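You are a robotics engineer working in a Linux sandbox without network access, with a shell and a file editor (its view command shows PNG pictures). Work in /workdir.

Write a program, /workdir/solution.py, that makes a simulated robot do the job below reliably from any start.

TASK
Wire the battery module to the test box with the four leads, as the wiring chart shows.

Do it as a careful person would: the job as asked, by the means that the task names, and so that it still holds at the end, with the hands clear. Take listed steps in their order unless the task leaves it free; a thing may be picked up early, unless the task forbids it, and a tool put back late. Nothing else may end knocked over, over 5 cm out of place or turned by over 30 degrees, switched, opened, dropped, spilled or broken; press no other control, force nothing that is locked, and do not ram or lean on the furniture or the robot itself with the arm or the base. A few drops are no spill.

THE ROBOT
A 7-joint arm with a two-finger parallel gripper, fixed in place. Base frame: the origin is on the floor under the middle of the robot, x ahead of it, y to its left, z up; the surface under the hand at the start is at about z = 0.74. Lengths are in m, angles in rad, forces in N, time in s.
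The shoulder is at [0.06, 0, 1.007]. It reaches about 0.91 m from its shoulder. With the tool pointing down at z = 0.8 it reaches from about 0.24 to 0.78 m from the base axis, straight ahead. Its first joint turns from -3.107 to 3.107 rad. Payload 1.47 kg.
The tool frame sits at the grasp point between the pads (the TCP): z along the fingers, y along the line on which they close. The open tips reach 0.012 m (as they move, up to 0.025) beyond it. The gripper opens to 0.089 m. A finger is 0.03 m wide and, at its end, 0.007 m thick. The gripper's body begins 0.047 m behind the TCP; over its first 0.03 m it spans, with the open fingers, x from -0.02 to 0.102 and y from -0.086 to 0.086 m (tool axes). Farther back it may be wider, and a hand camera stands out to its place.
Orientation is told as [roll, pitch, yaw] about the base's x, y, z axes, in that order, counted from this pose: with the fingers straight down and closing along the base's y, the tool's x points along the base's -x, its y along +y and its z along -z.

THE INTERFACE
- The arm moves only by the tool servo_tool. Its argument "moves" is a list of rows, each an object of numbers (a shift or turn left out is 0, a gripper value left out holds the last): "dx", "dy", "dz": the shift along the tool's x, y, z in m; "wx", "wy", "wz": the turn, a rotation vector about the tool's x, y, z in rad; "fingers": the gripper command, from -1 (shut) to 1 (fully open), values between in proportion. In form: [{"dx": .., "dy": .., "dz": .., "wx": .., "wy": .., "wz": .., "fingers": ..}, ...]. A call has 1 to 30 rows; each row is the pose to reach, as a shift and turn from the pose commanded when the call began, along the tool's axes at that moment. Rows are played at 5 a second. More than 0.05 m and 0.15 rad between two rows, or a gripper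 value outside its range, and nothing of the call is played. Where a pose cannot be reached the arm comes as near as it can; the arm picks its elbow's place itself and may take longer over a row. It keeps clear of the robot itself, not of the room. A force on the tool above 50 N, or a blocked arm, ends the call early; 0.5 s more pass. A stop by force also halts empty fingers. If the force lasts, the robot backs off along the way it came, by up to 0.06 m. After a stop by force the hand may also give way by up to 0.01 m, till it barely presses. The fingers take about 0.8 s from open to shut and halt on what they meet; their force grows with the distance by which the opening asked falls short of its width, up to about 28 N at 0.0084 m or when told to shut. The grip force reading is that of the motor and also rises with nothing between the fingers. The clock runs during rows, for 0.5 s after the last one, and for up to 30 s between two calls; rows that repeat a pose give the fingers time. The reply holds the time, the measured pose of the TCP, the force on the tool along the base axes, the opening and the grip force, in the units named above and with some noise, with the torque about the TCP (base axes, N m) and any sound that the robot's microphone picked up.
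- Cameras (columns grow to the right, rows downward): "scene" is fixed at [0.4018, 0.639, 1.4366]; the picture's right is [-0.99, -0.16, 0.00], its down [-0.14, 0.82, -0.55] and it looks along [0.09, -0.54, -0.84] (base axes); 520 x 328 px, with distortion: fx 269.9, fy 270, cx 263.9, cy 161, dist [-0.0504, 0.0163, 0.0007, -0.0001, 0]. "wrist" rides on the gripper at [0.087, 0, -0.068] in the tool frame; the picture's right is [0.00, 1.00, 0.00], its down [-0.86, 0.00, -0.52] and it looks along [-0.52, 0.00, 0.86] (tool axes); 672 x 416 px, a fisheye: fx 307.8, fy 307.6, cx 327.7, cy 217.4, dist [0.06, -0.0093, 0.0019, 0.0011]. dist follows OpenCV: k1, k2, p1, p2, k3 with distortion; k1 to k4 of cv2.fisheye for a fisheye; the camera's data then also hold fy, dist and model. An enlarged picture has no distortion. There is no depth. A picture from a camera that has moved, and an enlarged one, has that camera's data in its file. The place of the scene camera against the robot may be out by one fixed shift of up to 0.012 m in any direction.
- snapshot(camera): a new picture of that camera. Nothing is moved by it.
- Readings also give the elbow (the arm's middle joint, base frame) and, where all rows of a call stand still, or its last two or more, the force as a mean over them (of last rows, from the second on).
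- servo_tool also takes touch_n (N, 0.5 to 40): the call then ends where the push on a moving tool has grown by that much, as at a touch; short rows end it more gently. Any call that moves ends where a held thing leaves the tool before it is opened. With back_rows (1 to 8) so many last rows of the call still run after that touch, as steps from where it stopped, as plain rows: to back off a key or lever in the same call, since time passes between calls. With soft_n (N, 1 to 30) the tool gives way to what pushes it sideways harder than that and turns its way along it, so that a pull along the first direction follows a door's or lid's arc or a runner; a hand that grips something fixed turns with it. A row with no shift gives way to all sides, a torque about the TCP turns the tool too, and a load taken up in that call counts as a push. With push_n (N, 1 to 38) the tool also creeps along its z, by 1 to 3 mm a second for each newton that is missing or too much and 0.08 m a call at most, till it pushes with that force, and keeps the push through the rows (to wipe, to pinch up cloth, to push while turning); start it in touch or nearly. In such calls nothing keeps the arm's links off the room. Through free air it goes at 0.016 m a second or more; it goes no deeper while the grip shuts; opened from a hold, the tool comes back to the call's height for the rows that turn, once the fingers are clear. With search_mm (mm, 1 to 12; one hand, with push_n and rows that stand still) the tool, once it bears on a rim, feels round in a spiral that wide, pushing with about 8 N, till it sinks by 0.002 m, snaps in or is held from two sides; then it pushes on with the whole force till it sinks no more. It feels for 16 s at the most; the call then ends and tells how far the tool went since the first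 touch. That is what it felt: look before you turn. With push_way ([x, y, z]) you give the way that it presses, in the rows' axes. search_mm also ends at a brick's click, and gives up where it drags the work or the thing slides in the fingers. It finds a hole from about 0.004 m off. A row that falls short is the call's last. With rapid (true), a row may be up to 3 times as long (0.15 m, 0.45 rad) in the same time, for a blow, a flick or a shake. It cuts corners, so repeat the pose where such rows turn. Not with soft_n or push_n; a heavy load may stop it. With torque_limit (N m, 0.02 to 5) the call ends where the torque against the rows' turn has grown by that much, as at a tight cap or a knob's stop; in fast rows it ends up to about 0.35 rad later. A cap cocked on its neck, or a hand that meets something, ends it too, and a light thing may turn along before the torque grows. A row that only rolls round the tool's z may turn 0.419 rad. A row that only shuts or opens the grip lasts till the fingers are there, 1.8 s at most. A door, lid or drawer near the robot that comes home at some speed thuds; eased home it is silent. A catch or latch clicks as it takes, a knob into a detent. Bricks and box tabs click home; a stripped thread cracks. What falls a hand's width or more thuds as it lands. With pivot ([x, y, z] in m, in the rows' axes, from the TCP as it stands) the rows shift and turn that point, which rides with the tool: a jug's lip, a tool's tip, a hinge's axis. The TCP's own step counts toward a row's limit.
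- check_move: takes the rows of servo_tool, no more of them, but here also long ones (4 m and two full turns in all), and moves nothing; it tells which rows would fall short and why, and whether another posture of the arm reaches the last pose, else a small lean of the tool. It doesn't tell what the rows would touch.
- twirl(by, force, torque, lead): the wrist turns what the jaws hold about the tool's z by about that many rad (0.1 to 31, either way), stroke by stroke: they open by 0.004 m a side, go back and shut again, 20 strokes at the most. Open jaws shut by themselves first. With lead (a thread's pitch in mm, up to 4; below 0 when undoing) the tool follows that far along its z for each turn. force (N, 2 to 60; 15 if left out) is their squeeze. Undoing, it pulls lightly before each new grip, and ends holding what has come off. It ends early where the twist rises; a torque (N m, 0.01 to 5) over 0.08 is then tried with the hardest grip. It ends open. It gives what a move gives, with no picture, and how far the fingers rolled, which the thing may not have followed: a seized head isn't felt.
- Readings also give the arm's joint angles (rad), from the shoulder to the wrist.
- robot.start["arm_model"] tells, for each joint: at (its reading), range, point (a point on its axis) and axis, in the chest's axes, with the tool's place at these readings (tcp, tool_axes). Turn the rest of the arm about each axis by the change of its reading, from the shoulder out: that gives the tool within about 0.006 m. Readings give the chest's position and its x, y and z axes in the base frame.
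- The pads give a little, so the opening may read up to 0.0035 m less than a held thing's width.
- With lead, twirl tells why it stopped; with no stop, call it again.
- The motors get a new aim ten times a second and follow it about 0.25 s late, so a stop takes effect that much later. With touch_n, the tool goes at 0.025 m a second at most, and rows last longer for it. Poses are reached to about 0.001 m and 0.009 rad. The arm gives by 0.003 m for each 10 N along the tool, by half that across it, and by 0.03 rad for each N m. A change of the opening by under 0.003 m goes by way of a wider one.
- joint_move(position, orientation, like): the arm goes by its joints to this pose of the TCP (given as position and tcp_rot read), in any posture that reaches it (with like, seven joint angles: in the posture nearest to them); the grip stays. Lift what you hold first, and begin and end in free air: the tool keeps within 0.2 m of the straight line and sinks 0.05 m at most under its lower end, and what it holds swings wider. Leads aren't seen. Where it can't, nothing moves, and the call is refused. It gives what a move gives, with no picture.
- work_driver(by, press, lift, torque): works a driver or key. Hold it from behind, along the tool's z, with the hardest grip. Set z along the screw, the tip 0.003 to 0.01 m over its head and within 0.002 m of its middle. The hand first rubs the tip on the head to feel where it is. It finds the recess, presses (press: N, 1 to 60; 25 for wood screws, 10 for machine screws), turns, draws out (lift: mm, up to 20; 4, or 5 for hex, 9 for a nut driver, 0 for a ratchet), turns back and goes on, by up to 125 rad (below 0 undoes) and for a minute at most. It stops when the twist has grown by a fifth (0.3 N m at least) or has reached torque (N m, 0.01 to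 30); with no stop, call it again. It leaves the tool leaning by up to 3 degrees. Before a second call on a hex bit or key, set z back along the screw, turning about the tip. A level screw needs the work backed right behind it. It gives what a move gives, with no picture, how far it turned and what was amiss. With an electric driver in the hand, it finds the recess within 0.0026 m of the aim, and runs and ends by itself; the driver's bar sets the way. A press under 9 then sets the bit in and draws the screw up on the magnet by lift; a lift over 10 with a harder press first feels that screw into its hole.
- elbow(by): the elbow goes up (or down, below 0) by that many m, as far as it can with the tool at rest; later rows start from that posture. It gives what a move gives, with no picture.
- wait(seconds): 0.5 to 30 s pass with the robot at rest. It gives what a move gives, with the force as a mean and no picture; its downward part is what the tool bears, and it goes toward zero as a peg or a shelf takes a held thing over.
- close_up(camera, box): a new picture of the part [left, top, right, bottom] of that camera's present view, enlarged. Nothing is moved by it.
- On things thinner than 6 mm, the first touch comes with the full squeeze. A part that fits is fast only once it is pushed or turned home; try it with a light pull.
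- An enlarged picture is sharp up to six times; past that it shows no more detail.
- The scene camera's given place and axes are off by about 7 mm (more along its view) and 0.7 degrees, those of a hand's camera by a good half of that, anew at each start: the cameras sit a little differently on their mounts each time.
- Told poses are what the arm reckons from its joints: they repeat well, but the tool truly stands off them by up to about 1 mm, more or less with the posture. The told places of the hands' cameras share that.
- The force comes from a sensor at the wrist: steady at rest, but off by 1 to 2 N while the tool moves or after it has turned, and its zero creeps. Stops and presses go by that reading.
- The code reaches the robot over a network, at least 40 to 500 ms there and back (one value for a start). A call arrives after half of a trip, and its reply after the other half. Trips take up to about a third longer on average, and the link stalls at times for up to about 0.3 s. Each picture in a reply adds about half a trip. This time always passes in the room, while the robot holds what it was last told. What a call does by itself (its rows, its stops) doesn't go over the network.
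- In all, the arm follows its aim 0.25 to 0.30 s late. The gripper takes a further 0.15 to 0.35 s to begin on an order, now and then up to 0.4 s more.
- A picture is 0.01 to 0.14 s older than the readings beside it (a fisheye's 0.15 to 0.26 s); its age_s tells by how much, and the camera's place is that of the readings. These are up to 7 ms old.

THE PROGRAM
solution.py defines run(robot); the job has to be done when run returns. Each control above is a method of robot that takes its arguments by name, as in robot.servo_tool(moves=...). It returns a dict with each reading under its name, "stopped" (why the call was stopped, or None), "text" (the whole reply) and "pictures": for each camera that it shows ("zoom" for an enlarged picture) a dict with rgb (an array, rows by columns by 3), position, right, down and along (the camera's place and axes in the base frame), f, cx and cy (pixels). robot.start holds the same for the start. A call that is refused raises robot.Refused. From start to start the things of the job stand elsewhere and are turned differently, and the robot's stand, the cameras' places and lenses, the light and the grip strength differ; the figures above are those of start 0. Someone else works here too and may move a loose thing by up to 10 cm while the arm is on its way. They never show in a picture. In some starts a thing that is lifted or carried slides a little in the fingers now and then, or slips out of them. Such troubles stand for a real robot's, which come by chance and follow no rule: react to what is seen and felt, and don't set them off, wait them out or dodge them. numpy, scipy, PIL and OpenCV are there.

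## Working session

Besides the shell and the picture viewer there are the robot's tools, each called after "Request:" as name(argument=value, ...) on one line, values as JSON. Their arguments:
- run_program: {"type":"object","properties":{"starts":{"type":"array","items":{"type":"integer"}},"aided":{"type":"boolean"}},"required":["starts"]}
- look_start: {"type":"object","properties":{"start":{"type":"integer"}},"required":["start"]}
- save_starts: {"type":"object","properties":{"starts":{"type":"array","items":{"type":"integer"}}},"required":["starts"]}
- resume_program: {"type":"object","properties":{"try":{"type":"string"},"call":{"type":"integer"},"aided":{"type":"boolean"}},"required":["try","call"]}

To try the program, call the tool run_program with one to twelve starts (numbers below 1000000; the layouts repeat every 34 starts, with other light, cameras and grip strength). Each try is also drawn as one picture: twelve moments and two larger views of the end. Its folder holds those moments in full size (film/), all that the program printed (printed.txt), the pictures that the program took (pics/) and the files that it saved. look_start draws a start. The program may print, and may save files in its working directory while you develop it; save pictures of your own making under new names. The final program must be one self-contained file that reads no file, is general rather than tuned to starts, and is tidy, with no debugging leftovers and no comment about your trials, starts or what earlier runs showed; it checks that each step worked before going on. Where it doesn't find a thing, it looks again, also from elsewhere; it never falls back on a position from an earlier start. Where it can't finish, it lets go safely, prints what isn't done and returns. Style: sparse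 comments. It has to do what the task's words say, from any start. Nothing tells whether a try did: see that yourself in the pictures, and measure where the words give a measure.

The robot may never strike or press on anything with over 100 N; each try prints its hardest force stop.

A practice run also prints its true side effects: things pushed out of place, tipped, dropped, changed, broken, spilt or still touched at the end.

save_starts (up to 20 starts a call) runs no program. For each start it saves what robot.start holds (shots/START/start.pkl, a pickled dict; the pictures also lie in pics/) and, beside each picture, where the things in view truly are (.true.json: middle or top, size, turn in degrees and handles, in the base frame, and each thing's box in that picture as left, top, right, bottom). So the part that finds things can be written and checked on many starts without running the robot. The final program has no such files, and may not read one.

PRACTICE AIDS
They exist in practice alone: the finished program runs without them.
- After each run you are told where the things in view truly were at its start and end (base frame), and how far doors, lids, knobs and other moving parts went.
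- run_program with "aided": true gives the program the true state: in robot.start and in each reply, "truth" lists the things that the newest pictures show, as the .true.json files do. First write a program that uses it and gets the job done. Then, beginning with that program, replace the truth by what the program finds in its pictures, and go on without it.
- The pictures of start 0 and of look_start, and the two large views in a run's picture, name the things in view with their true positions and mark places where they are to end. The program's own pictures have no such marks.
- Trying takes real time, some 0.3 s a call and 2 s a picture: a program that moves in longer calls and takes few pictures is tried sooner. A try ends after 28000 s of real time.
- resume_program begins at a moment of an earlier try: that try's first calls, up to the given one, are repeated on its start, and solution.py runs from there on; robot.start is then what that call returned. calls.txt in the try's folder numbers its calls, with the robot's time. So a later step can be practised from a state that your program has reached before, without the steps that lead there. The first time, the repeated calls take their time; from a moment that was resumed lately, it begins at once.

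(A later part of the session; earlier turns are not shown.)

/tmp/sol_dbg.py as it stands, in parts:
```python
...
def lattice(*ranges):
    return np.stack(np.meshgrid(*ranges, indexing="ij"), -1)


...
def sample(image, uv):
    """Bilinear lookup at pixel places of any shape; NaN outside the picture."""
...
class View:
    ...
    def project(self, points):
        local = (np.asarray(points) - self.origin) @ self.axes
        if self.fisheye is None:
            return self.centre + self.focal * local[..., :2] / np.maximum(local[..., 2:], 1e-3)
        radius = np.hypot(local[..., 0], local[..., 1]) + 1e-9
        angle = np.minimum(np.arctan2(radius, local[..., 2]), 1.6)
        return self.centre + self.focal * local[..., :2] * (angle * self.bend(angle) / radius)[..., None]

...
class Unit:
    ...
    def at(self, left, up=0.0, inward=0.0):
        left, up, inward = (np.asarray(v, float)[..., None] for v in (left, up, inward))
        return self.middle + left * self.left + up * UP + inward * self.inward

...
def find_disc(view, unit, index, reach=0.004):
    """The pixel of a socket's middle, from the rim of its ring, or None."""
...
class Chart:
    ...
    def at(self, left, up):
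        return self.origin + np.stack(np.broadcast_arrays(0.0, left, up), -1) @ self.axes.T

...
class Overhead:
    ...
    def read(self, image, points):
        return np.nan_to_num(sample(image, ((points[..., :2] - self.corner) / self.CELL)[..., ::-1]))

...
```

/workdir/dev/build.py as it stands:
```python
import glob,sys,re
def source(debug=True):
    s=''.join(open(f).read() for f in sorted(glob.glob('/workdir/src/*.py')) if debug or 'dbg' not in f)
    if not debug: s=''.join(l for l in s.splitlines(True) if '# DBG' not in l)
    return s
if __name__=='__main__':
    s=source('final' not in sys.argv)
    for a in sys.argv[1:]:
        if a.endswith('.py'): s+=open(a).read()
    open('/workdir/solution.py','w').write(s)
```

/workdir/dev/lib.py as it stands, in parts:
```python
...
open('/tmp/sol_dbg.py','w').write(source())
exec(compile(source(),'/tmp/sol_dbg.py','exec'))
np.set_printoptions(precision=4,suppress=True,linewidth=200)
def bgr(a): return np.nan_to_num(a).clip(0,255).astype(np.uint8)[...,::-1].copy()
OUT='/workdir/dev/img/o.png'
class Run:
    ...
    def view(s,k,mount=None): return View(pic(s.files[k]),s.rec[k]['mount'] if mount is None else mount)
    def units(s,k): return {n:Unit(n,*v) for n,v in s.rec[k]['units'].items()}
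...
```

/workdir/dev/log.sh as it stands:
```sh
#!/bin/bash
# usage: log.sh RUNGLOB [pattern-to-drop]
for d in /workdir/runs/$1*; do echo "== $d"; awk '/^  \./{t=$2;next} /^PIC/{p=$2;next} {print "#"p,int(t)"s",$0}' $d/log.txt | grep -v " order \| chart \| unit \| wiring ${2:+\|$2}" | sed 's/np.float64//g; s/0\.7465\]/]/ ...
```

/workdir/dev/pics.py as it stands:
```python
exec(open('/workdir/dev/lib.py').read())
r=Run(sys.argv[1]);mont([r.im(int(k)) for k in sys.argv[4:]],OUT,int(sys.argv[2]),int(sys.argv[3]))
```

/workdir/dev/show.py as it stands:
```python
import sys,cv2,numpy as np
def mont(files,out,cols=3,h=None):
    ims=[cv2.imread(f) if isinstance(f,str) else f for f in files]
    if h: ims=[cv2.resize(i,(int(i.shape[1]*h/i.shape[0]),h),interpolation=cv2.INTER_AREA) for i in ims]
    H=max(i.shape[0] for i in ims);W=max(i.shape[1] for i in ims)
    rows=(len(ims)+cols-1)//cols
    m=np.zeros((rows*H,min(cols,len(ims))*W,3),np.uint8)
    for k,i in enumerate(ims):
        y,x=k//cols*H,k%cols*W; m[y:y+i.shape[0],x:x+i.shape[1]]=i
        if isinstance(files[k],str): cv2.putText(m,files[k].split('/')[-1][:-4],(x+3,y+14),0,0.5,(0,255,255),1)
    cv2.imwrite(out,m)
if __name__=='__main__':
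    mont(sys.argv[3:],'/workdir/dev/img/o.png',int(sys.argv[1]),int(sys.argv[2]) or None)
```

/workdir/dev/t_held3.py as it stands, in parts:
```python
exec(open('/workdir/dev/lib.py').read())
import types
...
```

Request:
run_program(starts=[35,36,41,42,48,50,54,55,58,62,63,67])

```text
start 35: the program ran to its end; ended at 922 s after 579 calls; force stops 0; side effects: none; picture: runs/014_start35/film.png
truly, at the start (base frame, m): red test lead middle [0.331, 0.326, 0.742]; red test plug middle [0.472, 0.387, 0.746], turned -75.0 degrees; red test plug middle [0.483, 0.344, 0.746], turned -75.0 degrees; black test lead middle [0.584, 0.184, 0.742]; black test plug middle [0.687, 0.15, 0.746], turned -61.0 degrees; black test plug middle [0.709, 0.111, 0.746], turned -61.0 degrees; yellow test lead middle [0.498, -0.502, 0.742]; yellow test plug middle [0.621, -0.409, 0.746], turned -69.0 degrees; yellow test plug middle [0.641, -0.449, 0.746], turned -59.0 degrees; blue test lead middle [0.437, -0.523, 0.745]; blue test plug middle [0.579, -0.508, 0.747], turned -101.0 degrees; blue test plug middle [0.596, -0.553, 0.746], turned -100.0 degrees; battery module middle [0.551, 0.05, 0.784], turned -88.0 degrees
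truly, at the end (base frame, m): red test lead middle [0.331, 0.326, 0.742]; red test plug middle [0.472, 0.387, 0.746], turned -75.0 degrees; red test plug middle [0.483, 0.344, 0.746], turned -75.0 degrees; black test lead middle [0.584, 0.184, 0.742]; black test plug middle [0.687, 0.15, 0.746], turned -61.0 degrees; black test plug middle [0.709, 0.111, 0.746], turned -61.0 degrees; yellow test lead middle [0.498, -0.502, 0.742]; yellow test plug middle [0.621, -0.409, 0.746], turned -69.0 degrees; yellow test plug middle [0.641, -0.449, 0.746], turned -59.0 degrees; blue test lead middle [0.437, -0.523, 0.745]; blue test plug middle [0.579, -0.508, 0.747], turned -101.0 degrees; blue test plug middle [0.596, -0.553, 0.746], turned -100.0 degrees; test box middle [0.592, -0.222, 0.798], turned -105.0 degrees; battery module middle [0.551, 0.05, 0.784], turned -88.0 degrees
Not done: black lead at the module, black lead at the box, red lead at the module, red lead at the box, blue lead at the module, blue lead at the box, yellow lead at the module, yellow lead at the box. Last trouble: the sockets of the box are unclear.

start 36: the program ran to its end; ended at 748 s after 295 calls; force stops 0; side effects: none; picture: runs/014_start36/film.png
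truly, at the start (base frame, m): red test lead middle [0.561, 0.374, 0.742]; red test plug middle [0.713, 0.392, 0.746], turned -92.0 degrees; red test plug middle [0.712, 0.348, 0.746], turned -92.0 degrees; black test lead middle [0.561, 0.223, 0.743]; black test plug middle [0.674, 0.19, 0.746], turned -65.0 degrees; black test plug middle [0.693, 0.151, 0.746], turned -65.0 degrees; yellow test lead middle [0.538, -0.394, 0.742]; yellow test plug middle [0.69, -0.373, 0.746], turned -90.0 degrees; yellow test plug middle [0.69, -0.417, 0.746], turned -91.0 degrees; blue test lead middle [0.634, -0.414, 0.748]; blue test plug middle [0.763, -0.331, 0.746], turned -66.0 degrees; blue test plug middle [0.781, -0.372, 0.746], turned -66.0 degrees
truly, at the end (base frame, m): red test lead middle [0.485, 0.083, 0.812]; red test plug middle [0.575, -0.099, 0.786], turned -125.0 degrees; red test plug middle [0.479, 0.095, 0.785], turned -92.0 degrees; black test lead middle [0.474, 0.009, 0.79]; black test plug middle [0.476, -0.001, 0.785], turned -92.0 degrees; black test plug middle [0.547, -0.139, 0.785], turned -125.0 degrees; yellow test lead middle [0.474, -0.032, 0.797]; yellow test plug middle [0.48, 0.143, 0.785], turned 82.0 degrees; yellow test plug middle [0.52, -0.178, 0.785], turned -125.0 degrees; blue test lead middle [0.468, -0.128, 0.782]; blue test plug middle [0.492, -0.218, 0.785], turned -125.0 degrees; blue test plug middle [0.476, 0.047, 0.785], turned -91.0 degrees; test box middle [0.598, -0.203, 0.798], turned -125.0 degrees; battery module middle [0.556, 0.068, 0.784], turned -92.0 degrees
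All four leads are plugged in as the chart shows.

start 41: the program ran to its end; ended at 635 s after 244 calls; force stops 0; side effects: none; picture: runs/014_start41/film.png
truly, at the start (base frame, m): red test lead middle [0.407, 0.475, 0.742]; red test plug middle [0.548, 0.417, 0.746], turned -121.0 degrees; red test plug middle [0.526, 0.379, 0.746], turned -121.0 degrees; black test lead middle [0.393, 0.27, 0.742]; black test plug middle [0.54, 0.315, 0.746], turned -81.0 degrees; black test plug middle [0.547, 0.272, 0.746], turned -81.0 degrees; yellow test lead middle [0.43, -0.332, 0.743]; yellow test plug middle [0.589, -0.335, 0.746], turned -100.0 degrees; yellow test plug middle [0.57, -0.353, 0.747], turned -82.0 degrees; blue test lead middle [0.516, -0.415, 0.744]; blue test plug middle [0.661, -0.441, 0.746], turned -104.0 degrees; blue test plug middle [0.657, -0.486, 0.746], turned -113.0 degrees; test box middle [0.57, -0.162, 0.798], turned -89.0 degrees; battery module middle [0.583, 0.106, 0.784], turned -82.0 degrees
truly, at the end (base frame, m): red test lead middle [0.384, 0.007, 0.762]; red test plug middle [0.502, 0.119, 0.785], turned -82.0 degrees; red test plug middle [0.491, -0.091, 0.785], turned -90.0 degrees; black test lead middle [0.405, -0.069, 0.755]; black test plug middle [0.516, 0.024, 0.785], turned -82.0 degrees; black test plug middle [0.492, -0.139, 0.785], turned -89.0 degrees; yellow test lead middle [0.412, -0.027, 0.769]; yellow test plug middle [0.496, 0.166, 0.785], turned -82.0 degrees; yellow test plug middle [0.492, -0.187, 0.785], turned -90.0 degrees; blue test lead middle [0.389, -0.066, 0.772]; blue test plug middle [0.493, -0.235, 0.785], turned -90.0 degrees; blue test plug middle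 [0.509, 0.072, 0.785], turned -82.0 degrees; battery module middle [0.583, 0.106, 0.784], turned -82.0 degrees; test box middle [0.57, -0.162, 0.798], turned -89.0 degrees
All four leads are plugged in as the chart shows.

start 42: the program ran to its end; ended at 2077 s after 789 calls; force stops 0; side effects: none; picture: runs/014_start42/film.png
truly, at the start (base frame, m): red test lead middle [0.432, 0.25, 0.742]; red test plug middle [0.566, 0.301, 0.746], turned -61.0 degrees; red test plug middle [0.587, 0.263, 0.746], turned -61.0 degrees; black test lead middle [0.336, 0.192, 0.742]; black test plug middle [0.489, 0.202, 0.746], turned -94.0 degrees; yellow test lead middle [0.463, -0.432, 0.742]; yellow test plug middle [0.616, -0.438, 0.746], turned -101.0 degrees; yellow test plug middle [0.608, -0.481, 0.746], turned -101.0 degrees; blue test lead middle [0.454, -0.696, 0.742]; blue test plug middle [0.568, -0.593, 0.746], turned -56.0 degrees; blue test plug middle [0.592, -0.629, 0.746], turned -56.0 degrees; test box middle [0.569, -0.28, 0.798], turned -113.0 degrees; battery module middle [0.511, 0.009, 0.784], turned -70.0 degrees
truly, at the end (base frame, m): red test lead middle [0.365, -0.138, 0.769]; red test plug middle [0.524, -0.184, 0.785], turned -112.0 degrees; red test plug middle [0.369, -0.126, 0.752], turned -17.0 degrees; black test lead middle [0.371, -0.087, 0.752]; black test plug middle [0.458, -0.085, 0.785], turned -70.0 degrees; black test plug middle [0.373, 0.104, 0.746], turned -176.0 degrees; yellow test lead middle [0.371, -0.125, 0.768]; yellow test plug middle [0.412, 0.051, 0.785], turned -52.0 degrees; yellow test plug middle [0.488, -0.273, 0.785], turned -112.0 degrees; blue test lead middle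 [0.362, -0.176, 0.764]; blue test plug middle [0.47, -0.318, 0.785], turned -112.0 degrees; blue test plug middle [0.442, -0.04, 0.785], turned -70.0 degrees; battery module middle [0.509, 0.009, 0.784], turned -71.0 degrees; test box middle [0.57, -0.281, 0.798], turned -112.0 degrees
Not done: black lead at the box. Last trouble: the black cable was missed.

start 48: the program ran to its end; ended at 1901 s after 774 calls; force stops 0; side effects: none; picture: runs/014_start48/film.png
truly, at the start (base frame, m): red test lead middle [0.609, 0.561, 0.742]; red test plug middle [0.745, 0.492, 0.746], turned -125.0 degrees; red test plug middle [0.72, 0.456, 0.746], turned -125.0 degrees; black test lead middle [0.482, 0.409, 0.742]; black test plug middle [0.634, 0.428, 0.746], turned -91.0 degrees; black test plug middle [0.633, 0.384, 0.746], turned -91.0 degrees; yellow test lead middle [0.464, -0.333, 0.742]; yellow test plug middle [0.6, -0.264, 0.746], turned -71.0 degrees; yellow test plug middle [0.615, -0.305, 0.746], turned -71.0 degrees; blue test lead middle [0.656, -0.371, 0.742]; blue test plug middle [0.807, -0.348, 0.746], turned -89.0 degrees; blue test plug middle [0.808, -0.392, 0.746], turned -89.0 degrees; battery module middle [0.629, 0.208, 0.784], turned -82.0 degrees
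truly, at the end (base frame, m): red test lead middle [0.436, 0.125, 0.761]; red test plug middle [0.544, 0.22, 0.785], turned -80.0 degrees; red test plug middle [0.491, 0.234, 0.746], turned -25.0 degrees; black test lead middle [0.466, 0.021, 0.755]; black test plug middle [0.62, -0.038, 0.785], turned -97.0 degrees; black test plug middle [0.561, 0.126, 0.785], turned -82.0 degrees; yellow test lead middle [0.493, 0.083, 0.766]; yellow test plug middle [0.614, -0.085, 0.785], turned -98.0 degrees; yellow test plug middle [0.541, 0.268, 0.785], turned -81.0 degrees; blue test lead middle [0.484, 0.008, 0.759]; blue test plug middle [0.607, -0.133, 0.785], turned -98.0 degrees; blue test plug middle [0.555, 0.173, 0.785], turned -81.0 degrees; battery module middle [0.629, 0.208, 0.784], turned -82.0 degrees; test box middle [0.695, -0.072, 0.798], turned -97.0 degrees
Not done: red lead at the box. Last trouble: the blue cable was missed.

start 50: the program ran to its end; ended at 1055 s after 449 calls; force stops 0; side effects: none; picture: runs/014_start50/film.png
truly, at the start (base frame, m): red test lead middle [0.56, 0.388, 0.742]; red test plug middle [0.712, 0.4, 0.746], turned -93.0 degrees; red test plug middle [0.71, 0.356, 0.746], turned -93.0 degrees; black test lead middle [0.457, 0.343, 0.742]; black test plug middle [0.607, 0.317, 0.746], turned -107.0 degrees; black test plug middle [0.594, 0.275, 0.746], turned -109.0 degrees; yellow test lead middle [0.531, -0.451, 0.744]; yellow test plug middle [0.654, -0.361, 0.746], turned -61.0 degrees; yellow test plug middle [0.676, -0.398, 0.746], turned -67.0 degrees; blue test lead middle [0.516, -0.417, 0.743]; blue test plug middle [0.665, -0.449, 0.747], turned -112.0 degrees; blue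 test plug middle [0.651, -0.491, 0.746], turned -107.0 degrees; battery module middle [0.53, 0.082, 0.784], turned -75.0 degrees; test box middle [0.613, -0.2, 0.798], turned -111.0 degrees
truly, at the end (base frame, m): red test lead middle [0.454, 0.074, 0.803]; red test plug middle [0.448, 0.085, 0.785], turned -75.0 degrees; red test plug middle [0.566, -0.104, 0.785], turned 68.0 degrees; black test lead middle [0.439, -0.036, 0.762]; black test plug middle [0.549, -0.149, 0.785], turned -111.0 degrees; black test plug middle [0.473, -0.008, 0.785], turned -74.0 degrees; yellow test lead middle [0.474, -0.191, 0.765]; yellow test plug middle [0.561, -0.325, 0.747], turned 49.0 degrees; yellow test plug middle [0.47, -0.307, 0.751], turned -33.0 degrees; blue test lead middle [0.436, -0.095, 0.772]; blue test plug middle [0.46, 0.038, 0.785], turned 107.0 degrees; blue test plug middle [0.514, -0.239, 0.784], turned -111.0 degrees; test box middle [0.613, -0.2, 0.798], turned -111.0 degrees; battery module middle [0.53, 0.082, 0.784], turned -75.0 degrees
Not done: yellow lead at the module, yellow lead at the box. Last trouble: the yellow plug is not where it was seen.

start 54: the program ran to its end; ended at 957 s after 378 calls; force stops 0; side effects: none; picture: runs/014_start54/film.png
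truly, at the start (base frame, m): red test lead middle [0.443, 0.273, 0.742]; red test plug middle [0.585, 0.331, 0.746], turned -76.0 degrees; red test plug middle [0.596, 0.289, 0.746], turned -76.0 degrees; black test lead middle [0.613, 0.163, 0.795]; black test plug middle [0.716, 0.248, 0.746], turned -66.0 degrees; black test plug middle [0.734, 0.208, 0.746], turned -66.0 degrees; yellow test lead middle [0.603, -0.434, 0.742]; blue test lead middle [0.523, -0.583, 0.742]; blue test plug middle [0.668, -0.533, 0.746], turned -79.0 degrees; blue test plug middle [0.676, -0.576, 0.746], turned -79.0 degrees
truly, at the end (base frame, m): red test lead middle [0.416, -0.06, 0.758]; red test plug middle [0.511, 0.053, 0.785], turned -81.0 degrees; red test plug middle [0.564, -0.14, 0.785], turned -97.0 degrees; black test lead middle [0.537, -0.111, 0.792]; black test plug middle [0.525, -0.042, 0.785], turned -81.0 degrees; black test plug middle [0.552, -0.187, 0.785], turned -103.0 degrees; yellow test lead middle [0.423, -0.073, 0.764]; yellow test plug middle [0.541, -0.233, 0.785], turned -104.0 degrees; yellow test plug middle [0.504, 0.1, 0.785], turned -81.0 degrees; blue test lead middle [0.401, -0.14, 0.756]; blue test plug middle [0.53, -0.28, 0.785], turned -104.0 degrees; blue test plug middle [0.518, 0.005, 0.785], turned -81.0 degrees; battery module middle [0.592, 0.041, 0.784], turned -82.0 degrees; test box middle [0.623, -0.228, 0.798], turned -104.0 degrees
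All four leads are plugged in as the chart shows.

start 55: the program ran to its end; ended at 1561 s after 717 calls; force stops 1, the hardest at 50 N; side effects: none; picture: runs/014_start55/film.png
truly, at the start (base frame, m): red test lead middle [0.473, 0.405, 0.741]; red test plug middle [0.623, 0.436, 0.746], turned -87.0 degrees; red test plug middle [0.626, 0.392, 0.746], turned -87.0 degrees; black test lead middle [0.64, 0.369, 0.742]; black test plug middle [0.795, 0.378, 0.746], turned -120.0 degrees; black test plug middle [0.773, 0.34, 0.746], turned -120.0 degrees; yellow test lead middle [0.752, -0.088, 0.766]; yellow test plug middle [0.791, -0.219, 0.747], turned -118.0 degrees; blue test lead middle [0.637, -0.301, 0.742]; blue test plug middle [0.79, -0.31, 0.746], turned -102.0 degrees; blue test plug middle [0.781, -0.353, 0.746], turned -102.0 degrees; test box middle [0.678, -0.144, 0.798], turned -92.0 degrees; battery module middle [0.711, 0.145, 0.784], turned -60.0 degrees
truly, at the end (base frame, m): red test lead middle [0.621, 0.042, 0.77]; red test plug middle [0.634, 0.125, 0.785], turned -59.0 degrees; red test plug middle [0.602, -0.063, 0.785], turned 77.0 degrees; black test lead middle [0.577, -0.004, 0.753]; black test plug middle [0.641, 0.042, 0.746], turned -147.0 degrees; black test plug middle [0.684, 0.043, 0.785], turned -59.0 degrees; yellow test lead middle [0.611, 0.093, 0.781]; yellow test plug middle [0.723, 0.005, 0.748], turned -105.0 degrees; yellow test plug middle [0.692, -0.01, 0.747], turned -38.0 degrees; blue test lead middle [0.588, -0.206, 0.751]; blue test plug middle [0.764, -0.31, 0.746], turned -97.0 degrees; blue test plug middle [0.585, -0.206, 0.785], turned -95.0 degrees; battery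 module middle [0.713, 0.144, 0.784], turned -59.0 degrees; test box middle [0.673, -0.142, 0.798], turned -96.0 degrees
Not done: black lead at the box, blue lead at the module, yellow lead at the module, yellow lead at the box. Last trouble: there is no room to take the black plug.

start 58: the program ran to its end; ended at 1282 s after 500 calls; force stops 0; side effects: none; picture: runs/014_start58/film.png
truly, at the start (base frame, m): red test lead middle [0.485, 0.295, 0.743]; red test plug middle [0.604, 0.405, 0.746], turned -55.0 degrees; red test plug middle [0.61, 0.363, 0.747], turned -48.0 degrees; black test lead middle [0.623, 0.291, 0.742]; black test plug middle [0.775, 0.313, 0.746], turned -90.0 degrees; black test plug middle [0.776, 0.27, 0.746], turned -89.0 degrees; blue test lead middle [0.526, -0.418, 0.742]; blue test plug middle [0.674, -0.379, 0.746], turned -84.0 degrees; blue test plug middle [0.679, -0.423, 0.746], turned -84.0 degrees
truly, at the end (base frame, m): red test lead middle [0.544, -0.038, 0.77]; red test plug middle [0.614, 0.122, 0.785], turned -82.0 degrees; red test plug middle [0.628, -0.084, 0.785], turned -105.0 degrees; black test lead middle [0.517, -0.036, 0.757]; black test plug middle [0.629, 0.027, 0.785], turned -82.0 degrees; black test plug middle [0.615, -0.13, 0.785], turned -105.0 degrees; yellow test lead middle [0.521, 0.008, 0.768]; yellow test plug middle [0.603, -0.177, 0.785], turned -92.0 degrees; yellow test plug middle [0.608, 0.17, 0.785], turned 97.0 degrees; blue test lead middle [0.512, -0.064, 0.764]; blue test plug middle [0.591, -0.223, 0.785], turned -105.0 degrees; blue test plug middle [0.623, 0.075, 0.785], turned -82.0 degrees; test box middle [0.685, -0.173, 0.798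], turned -105.0 degrees; battery module middle [0.697, 0.109, 0.784], turned -82.0 degrees
All four leads are plugged in as the chart shows.

start 62: the program ran to its end; ended at 651 s after 233 calls; force stops 0; side effects: none; picture: runs/014_start62/film.png
truly, at the start (base frame, m): red test lead middle [0.462, 0.425, 0.743]; red test plug middle [0.62, 0.424, 0.746], turned -96.0 degrees; red test plug middle [0.605, 0.39, 0.746], turned -99.0 degrees; black test lead middle [0.525, 0.332, 0.742]; black test plug middle [0.661, 0.267, 0.746], turned -119.0 degrees; black test plug middle [0.64, 0.229, 0.746], turned -126.0 degrees; yellow test lead middle [0.484, -0.389, 0.742]; yellow test plug middle [0.628, -0.359, 0.746], turned -75.0 degrees; yellow test plug middle [0.639, -0.402, 0.746], turned -75.0 degrees; blue test lead middle [0.392, -0.501, 0.742]; blue test plug middle [0.529, -0.431, 0.746], turned -71.0 degrees; blue test plug middle [0.543, -0.473, 0.746], turned -71.0 degrees; battery module middle [0.625, 0.044, 0.784], turned -89.0 degrees
truly, at the end (base frame, m): red test lead middle [0.416, -0.013, 0.757]; red test plug middle [0.54, -0.119, 0.785], turned -99.0 degrees; red test plug middle [0.547, 0.066, 0.785], turned -88.0 degrees; black test lead middle [0.409, -0.095, 0.76]; black test plug middle [0.549, -0.03, 0.785], turned -88.0 degrees; black test plug middle [0.533, -0.166, 0.785], turned -99.0 degrees; yellow test lead middle [0.441, -0.044, 0.766]; yellow test plug middle [0.546, 0.114, 0.785], turned -89.0 degrees; yellow test plug middle [0.525, -0.213, 0.785], turned -99.0 degrees; blue test lead middle [0.434, -0.112, 0.767]; blue test plug middle [0.548, 0.018, 0.785], turned -88.0 degrees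; blue test plug middle [0.518, -0.261, 0.785], turned -99.0 degrees; battery module middle [0.625, 0.044, 0.784], turned -89.0 degrees; test box middle [0.606, -0.202, 0.798], turned -99.0 degrees
All four leads are plugged in as the chart shows.

start 63: the program ran to its end; ended at 679 s after 251 calls; force stops 0; side effects: none; picture: runs/014_start63/film.png
truly, at the start (base frame, m): red test lead middle [0.448, 0.363, 0.742]; red test plug middle [0.598, 0.333, 0.746], turned -110.0 degrees; red test plug middle [0.583, 0.291, 0.746], turned -110.0 degrees; black test lead middle [0.558, 0.261, 0.742]; black test plug middle [0.711, 0.275, 0.746], turned -93.0 degrees; black test plug middle [0.709, 0.231, 0.746], turned -93.0 degrees; yellow test lead middle [0.506, -0.386, 0.742]; yellow test plug middle [0.661, -0.403, 0.746], turned -123.0 degrees; yellow test plug middle [0.637, -0.44, 0.746], turned -123.0 degrees; blue test lead middle [0.38, -0.503, 0.742]; blue test plug middle [0.534, -0.51, 0.746], turned -101.0 degrees; blue test plug middle [0.526, -0.553, 0.746], turned -101.0 degrees
truly, at the end (base frame, m): red test lead middle [0.41, -0.079, 0.762]; red test plug middle [0.445, 0.005, 0.785], turned -54.0 degrees; red test plug middle [0.554, -0.147, 0.785], turned -106.0 degrees; black test lead middle [0.444, -0.104, 0.776]; black test plug middle [0.5, -0.073, 0.785], turned -55.0 degrees; black test plug middle [0.541, -0.193, 0.785], turned 75.0 degrees; yellow test lead middle [0.381, -0.145, 0.779]; yellow test plug middle [0.417, 0.044, 0.785], turned -55.0 degrees; yellow test plug middle [0.528, -0.239, 0.785], turned -106.0 degrees; blue test lead middle [0.385, -0.172, 0.764]; blue test plug middle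 [0.472, -0.034, 0.785], turned -55.0 degrees; blue test plug middle [0.516, -0.286, 0.785], turned -106.0 degrees; battery module middle [0.522, 0.031, 0.784], turned -55.0 degrees; test box middle [0.61, -0.237, 0.798], turned -106.0 degrees
All four leads are plugged in as the chart shows.

start 67: the program ran to its end; ended at 861 s after 338 calls; force stops 0; side effects: none; picture: runs/014_start67/film.png
truly, at the start (base frame, m): red test lead middle [0.55, 0.422, 0.742]; red test plug middle [0.698, 0.461, 0.746], turned -84.0 degrees; red test plug middle [0.703, 0.417, 0.746], turned -84.0 degrees; black test lead middle [0.557, 0.28, 0.742]; black test plug middle [0.682, 0.249, 0.746], turned -79.0 degrees; black test plug middle [0.69, 0.206, 0.746], turned -79.0 degrees; yellow test lead middle [0.629, -0.335, 0.742]; yellow test plug middle [0.781, -0.315, 0.746], turned -91.0 degrees; yellow test plug middle [0.781, -0.359, 0.746], turned -91.0 degrees; blue test lead middle [0.472, -0.519, 0.742]; blue test plug middle [0.596, -0.429, 0.746], turned -62.0 degrees; blue test plug middle [0.617, -0.467, 0.746], turned -62.0 degrees; test box middle [0.609, -0.136, 0.798], turned -109.0 degrees
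truly, at the end (base frame, m): red test lead middle [0.397, 0.024, 0.744]; red test plug middle [0.559, -0.042, 0.785], turned -109.0 degrees; red test plug middle [0.46, 0.14, 0.785], turned -71.0 degrees; black test lead middle [0.395, -0.021, 0.747]; black test plug middle [0.543, -0.088, 0.785], turned -109.0 degrees; black test plug middle [0.49, 0.049, 0.785], turned -71.0 degrees; yellow test lead middle [0.373, -0.008, 0.751]; yellow test plug middle [0.527, -0.133, 0.785], turned -109.0 degrees; yellow test plug middle [0.445, 0.186, 0.785], turned -71.0 degrees; blue test lead middle [0.387, -0.05, 0.749]; blue test plug middle [0.512, -0.178, 0.785], turned -109.0 degrees; blue test plug middle [0.475, 0.095, 0.785], turned -71.0 degrees; battery module middle [0.542, 0.142, 0.784], turned -72.0 degrees; test box middle [0.609, -0.136, 0.798], turned -109.0 degrees
All four leads are plugged in as the chart shows.
```

```bash
cd /workdir; dev/log.sh 014_start35 " scan" | head -8; python3 dev/pics.py 014_start35 4 330 0 1 2 3 4 5 6 7 8 9 10 11; sed -n '/^def find_units/,/^def find_hole/p' src/b_units.py
```

```text
== /workdir/runs/014_start35
#9 48s TROUBLE the sockets of the box are unclear
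#16 78s TROUBLE the sockets of the box are unclear
#23 108s TROUBLE the sockets of the box are unclear
#30 138s TROUBLE the sockets of the box are unclear
#37 168s TROUBLE the sockets of the box are unclear
#44 199s TROUBLE the sockets of the box are unclear
#51 229s TROUBLE the sockets of the box are unclear
def find_units(view, chart):
    """Rows of four ringed holes: light rings on a dark panel are the module, dark on light the box."""
    spot = cv2.GaussianBlur(view.log, (0, 0), 2.2) - cv2.GaussianBlur(view.log, (0, 0), 0.9)
    rows, cols = np.nonzero((spot == ndimage.maximum_filter(spot, 3)) & (spot > 0.01))
    near = np.stack(np.meshgrid([-1, 0, 1], [-1, 0, 1]), -1).reshape(-1, 2) + np.c_[cols, rows][:, None]
    weight = np.nan_to_num(np.maximum(sample(spot, near) - 0.5 * spot[rows, cols][:, None], 0)) + 1e-9
    uv = (near * weight[..., None]).sum(1) / weight.sum(1)[:, None]
    holes = view.meet(uv, (BENCH_Z + SOCKET_HEIGHT) * UP, UP)
    keep = (chart.bench_margin(holes) > 0.03) & (holes[:, 0] < chart.origin[0] - 0.1)
    holes = holes[keep][np.argsort(-spot[rows, cols][keep])[:700]]
    span = holes[:, None] - holes[None]
    length = np.linalg.norm(span, axis=-1)
    first, last = np.nonzero((np.abs(length - np.ptp(SOCKET_OFFSETS)) < 0.009) & (span[..., 1] > 0.4 * length))
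    if not len(first):
        return {}
    left = span[first, last] / length[first, last][:, None]
    centres = holes[first][:, None] - span[first, last][:, None] * np.linspace(0, 1, 4)[:, None]
    angle = np.arange(8) * np.pi / 4
    ring = (left[:, None] * np.cos(angle)[:, None] + UP * np.sin(angle)[:, None])[:, None]
    hole = sample(view.log, view.project(centres))
    disc, outside = (sample(view.log, view.project(centres[:, :, None] + r * ring)) for r in (0.0058, 0.0122))
    disc, outside = np.sort(disc), np.sort(outside)
    depth = disc[..., 1] - hole
    contrast = {"module": (disc[..., 1] - outside[..., -2]) / 3, "box": outside[..., 1] - disc[..., -2]}
    found = {}
    for kind, step in contrast.items():
        marks = np.nan_to_num(np.minimum(step, depth), nan=-1.0)
        score = (marks.min(1) + marks.mean(1)) / 2
        best = np.argmax(score)
        note("unit", kind, score[best], marks[best].min(), centres[best].mean(0))  # DBG
        if marks[best].min() > 0.02 and score[best] > {"module": 0.24, "box": 0.06}[kind]:
            found[kind] = Unit(kind, centres[best].mean(0), np.arctan2(-left[best, 0], left[best, 1]))
    return found


def find_disc(view, unit, index, reach=0.004):
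    """The pixel of a socket's middle, from the rim of its ring, or None."""
    sign = 1.0 if unit.kind == "box" else -1.0
    angle = np.linspace(0, 2 * np.pi, 72, endpoint=False)
    way = np.c_[np.cos(angle), np.sin(angle)]
    radii = DISC_RADIUS + np.arange(-0.002, 0.00201, 0.0001)
    grey = cv2.GaussianBlur(view.rgb.mean(2), (0, 0), 0.8)

    def look(image, places):
        return sample(image, view.project(unit.at(places[..., 0], places[..., 1])))

    steps = np.arange(-reach, reach + 1e-6, 0.0007)
    tries = np.stack(np.meshgrid(steps, steps), -1).reshape(-1, 1, 2) + [SOCKET_OFFSETS[index], 0.0]
    inner, outer = (look(view.log, tries + way[::3] * (DISC_RADIUS + d)) for d in (-0.001, 0.001))
    centre = tries[np.argmax(np.nan_to_num(np.clip(sign * (outer - inner), -0.2, 0.2)).mean(1)), 0]
    for _ in range(2):
        slope = np.nan_to_num(sign * np.diff(look(grey, centre + way[:, None] * radii[:, None]), axis=1))
        peak = ndimage.uniform_filter1d(slope, 3, axis=1).max(1, keepdims=True)
        weight = np.maximum(slope - 0.5 * peak, 0) + 1e-9
        rim = (weight * (radii[1:] + radii[:-1]) / 2).sum(1) / weight.sum(1)
        basis = np.c_[way, np.ones(len(way))]
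        good = peak[:, 0] > 0.4 * np.percentile(peak, 75)
        for limit in (0.0008, 0.0004, 0.0003):
            if good.sum() < 40:
                return None
            fit = np.linalg.lstsq(basis[good], rim[good], rcond=None)[0]
            good = np.abs(basis @ fit - rim) < limit
        centre = centre + fit[:2]
    if good.sum() < 45 or abs(fit[2] - DISC_RADIUS) > 0.0008:
        return None
    return view.project(unit.at(*centre))


def adjust(units, sightings, mount, free_mount):
    """Fit the units' places, and the camera's mount if asked, to (view, kind, socket, pixel) sightings."""
    start = np.concatenate([mount] + [[*unit.middle, unit.yaw] for unit in units])
    loose = np.array([0.003, 0.003, 0.007] + [0.006] * 3) * (1.0 if free_mount else 1e-4)

    def misfit(values):
        for k, unit in enumerate(units):
            unit.middle, unit.yaw = values[6 + 4 * k:9 + 4 * k].copy(), values[9 + 4 * k]
        places = {unit.kind: unit.sockets() for unit in units}
        for view in {s[0] for s in sightings}:
            view.remount(values[:6])
        errors = [np.cross(view.rays(pixel), places[kind][k] - view.origin) / 0.0008 for view, kind, k, pixel in sightings]
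        heights = [np.arcsinh((unit.middle[2] - BENCH_Z - SOCKET_HEIGHT) / 0.001) for unit in units]
        return np.concatenate(errors + [heights, (values[:6] - (0 if free_mount else mount)) / loose])

    values = least_squares(misfit, start, x_scale=0.001, max_nfev=40).x
    return values[:6], 0.0008 * np.sqrt(np.mean(misfit(values)[:3 * len(sightings)] ** 2))


def find_hole(view, unit, index):
```

View /workdir/dev/img/o.png

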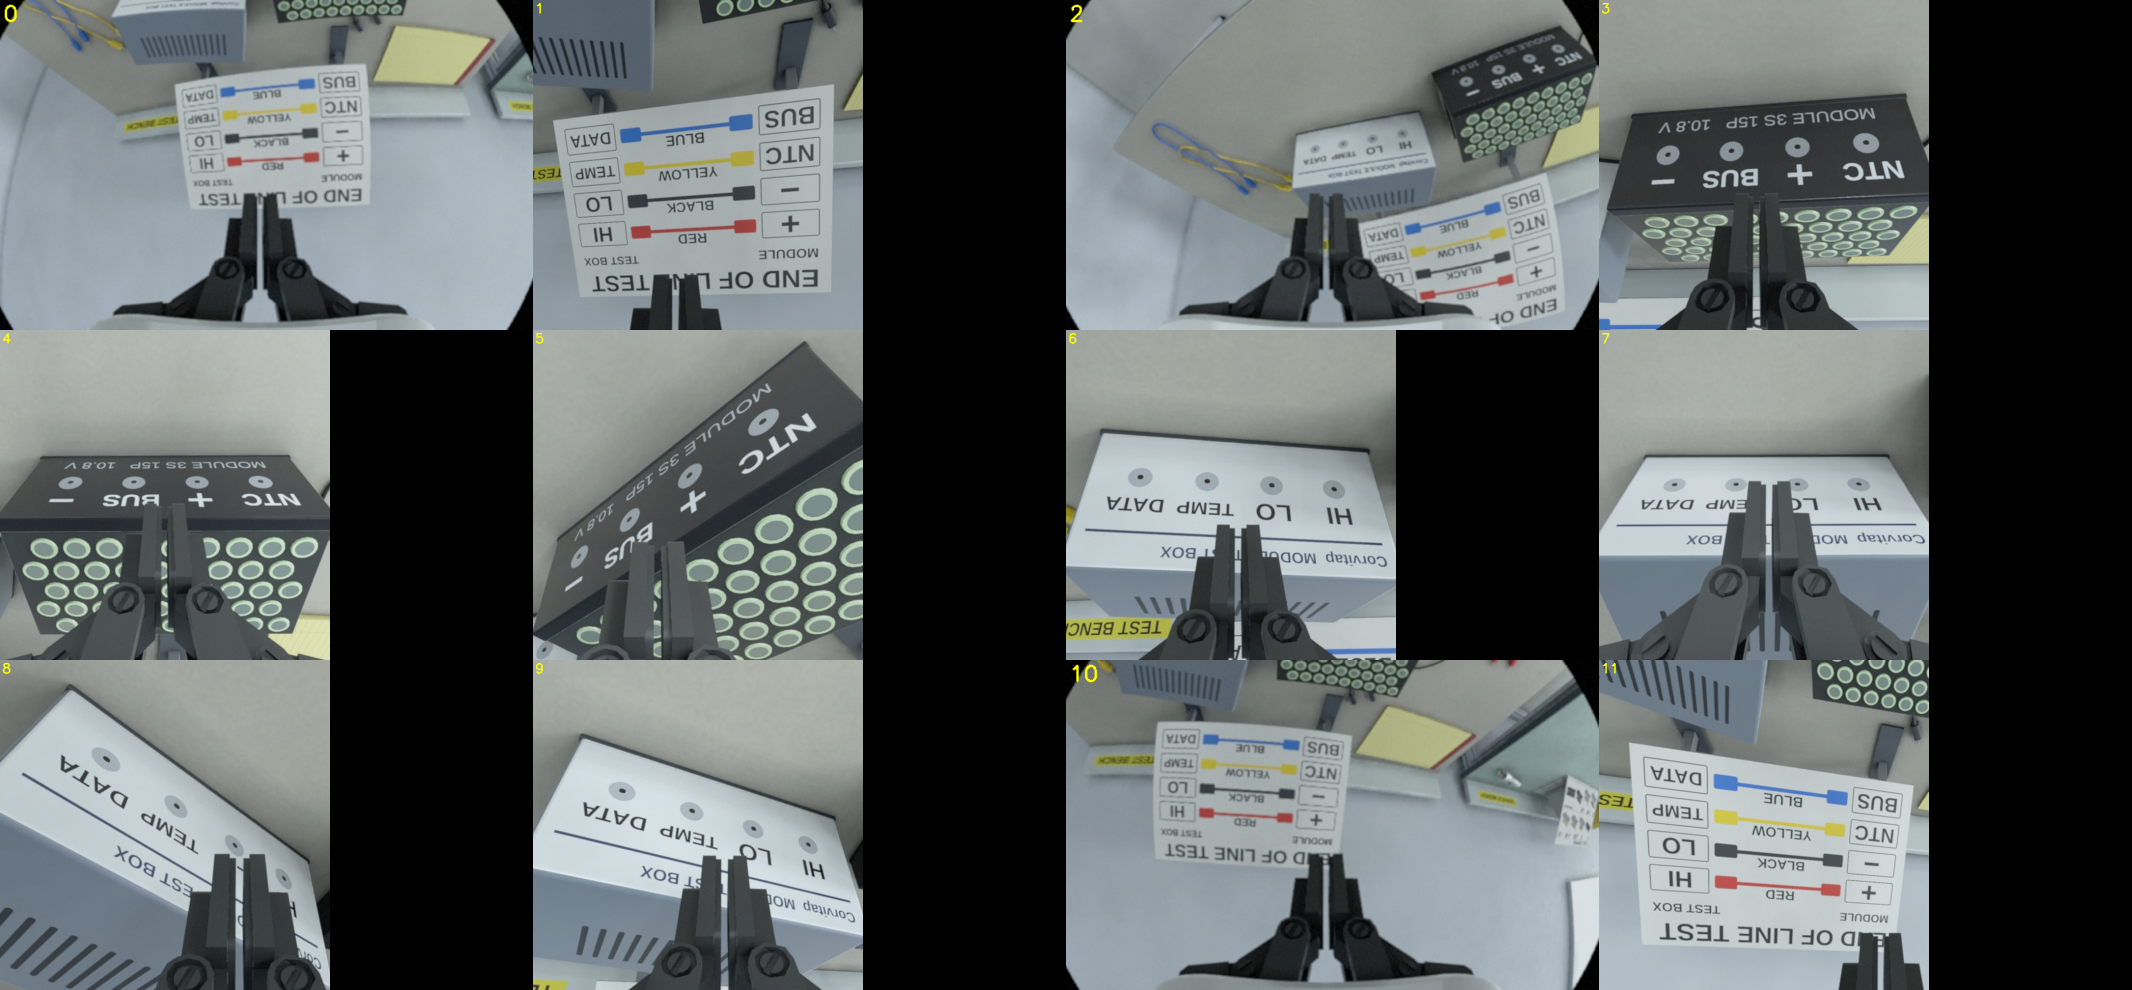

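```bash
cd /workdir && grep " unit \|^unit" runs/014_start35/log.txt | head -4; cat > dev/t_disc.py <<'E'
exec(open('/workdir/dev/lib.py').read().replace("exec(compile(source(),","exec(compile(source().replace('        centre = centre + fit[:2]','        print(index,centre,fit,good.sum(),end=\" | \");centre = centre + fit[:2]').replace('            if good.sum() < 40:','            if good.sum() < 40 and not print(index,centre,\"few\",limit,good.sum()):'),"))
r=Run(sys.argv[1]);ims=[]
for k in map(int,sys.argv[3:]):
    u=r.units(k)[sys.argv[2]];v=r.view(k);print('PIC',k,u.middle,u.yaw)
    for i in range(4): print(find_disc(v,u,i,0.012) is not None)
    g=lattice(np.arange(0.03,-0.03,-0.0002),np.arange(0.1,-0.1,-0.0002));ims.append(bgr(sample(v.rgb,v.project(u.at(g[...,1],g[...,0])))))
mont(ims,OUT,2)
E
python3 dev/t_disc.py 014_start35 box 6 9
```

```text
unit module 0.4165 0.4041 [0.4832 0.0416 0.785]
unit box 0.2041 0.1919 [0.5216 -0.2058 0.785]
unit module 0.395 0.3735 [0.4831 0.0427 0.785]
unit box 0.2193 0.2099 [0.5218 -0.2045 0.785]
PIC 6 [ 0.5216 -0.2058  0.785 ] -0.26988156833263177
0 [0.0691 0.0006] [0.0001 0.0002 0.0081] 72 | 0 [0.0692 0.0008] [ 0.     -0.      0.0081] 72 | False
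1 [0.0239 0.0006] [-0.0003  0.0001  0.0081] 72 | 1 [0.0236 0.0007] [0.     0.     0.0081] 72 | False
2 [-0.022   0.0006] [0.     0.     0.0081] 72 | 2 [-0.022   0.0006] [-0.     -0.      0.0081] 72 | False
3 [-0.0672  0.0006] [-0.0003 -0.      0.0081] 72 | 3 [-0.0675  0.0006] [-0.     -0.      0.0081] 72 | False
PIC 9 [ 0.5216 -0.2058  0.785 ] -0.26988156833263177
0 [0.067 0.002] [0.0001 0.0003 0.0081] 72 | 0 [0.0671 0.0023] [ 0.     -0.      0.0081] 72 | False
1 [0.0218 0.002 ] [-0.0002  0.0003  0.0081] 72 | 1 [0.0216 0.0023] [ 0.     -0.      0.0081] 72 | False
2 [-0.0241  0.002 ] [0.0003 0.0002 0.0081] 72 | 2 [-0.0238  0.0022] [-0.     -0.      0.0081] 72 | False
3 [-0.0693  0.002 ] [0.     0.0002 0.0081] 72 | 3 [-0.0693  0.0022] [ 0.     -0.      0.0081] 72 | False
```

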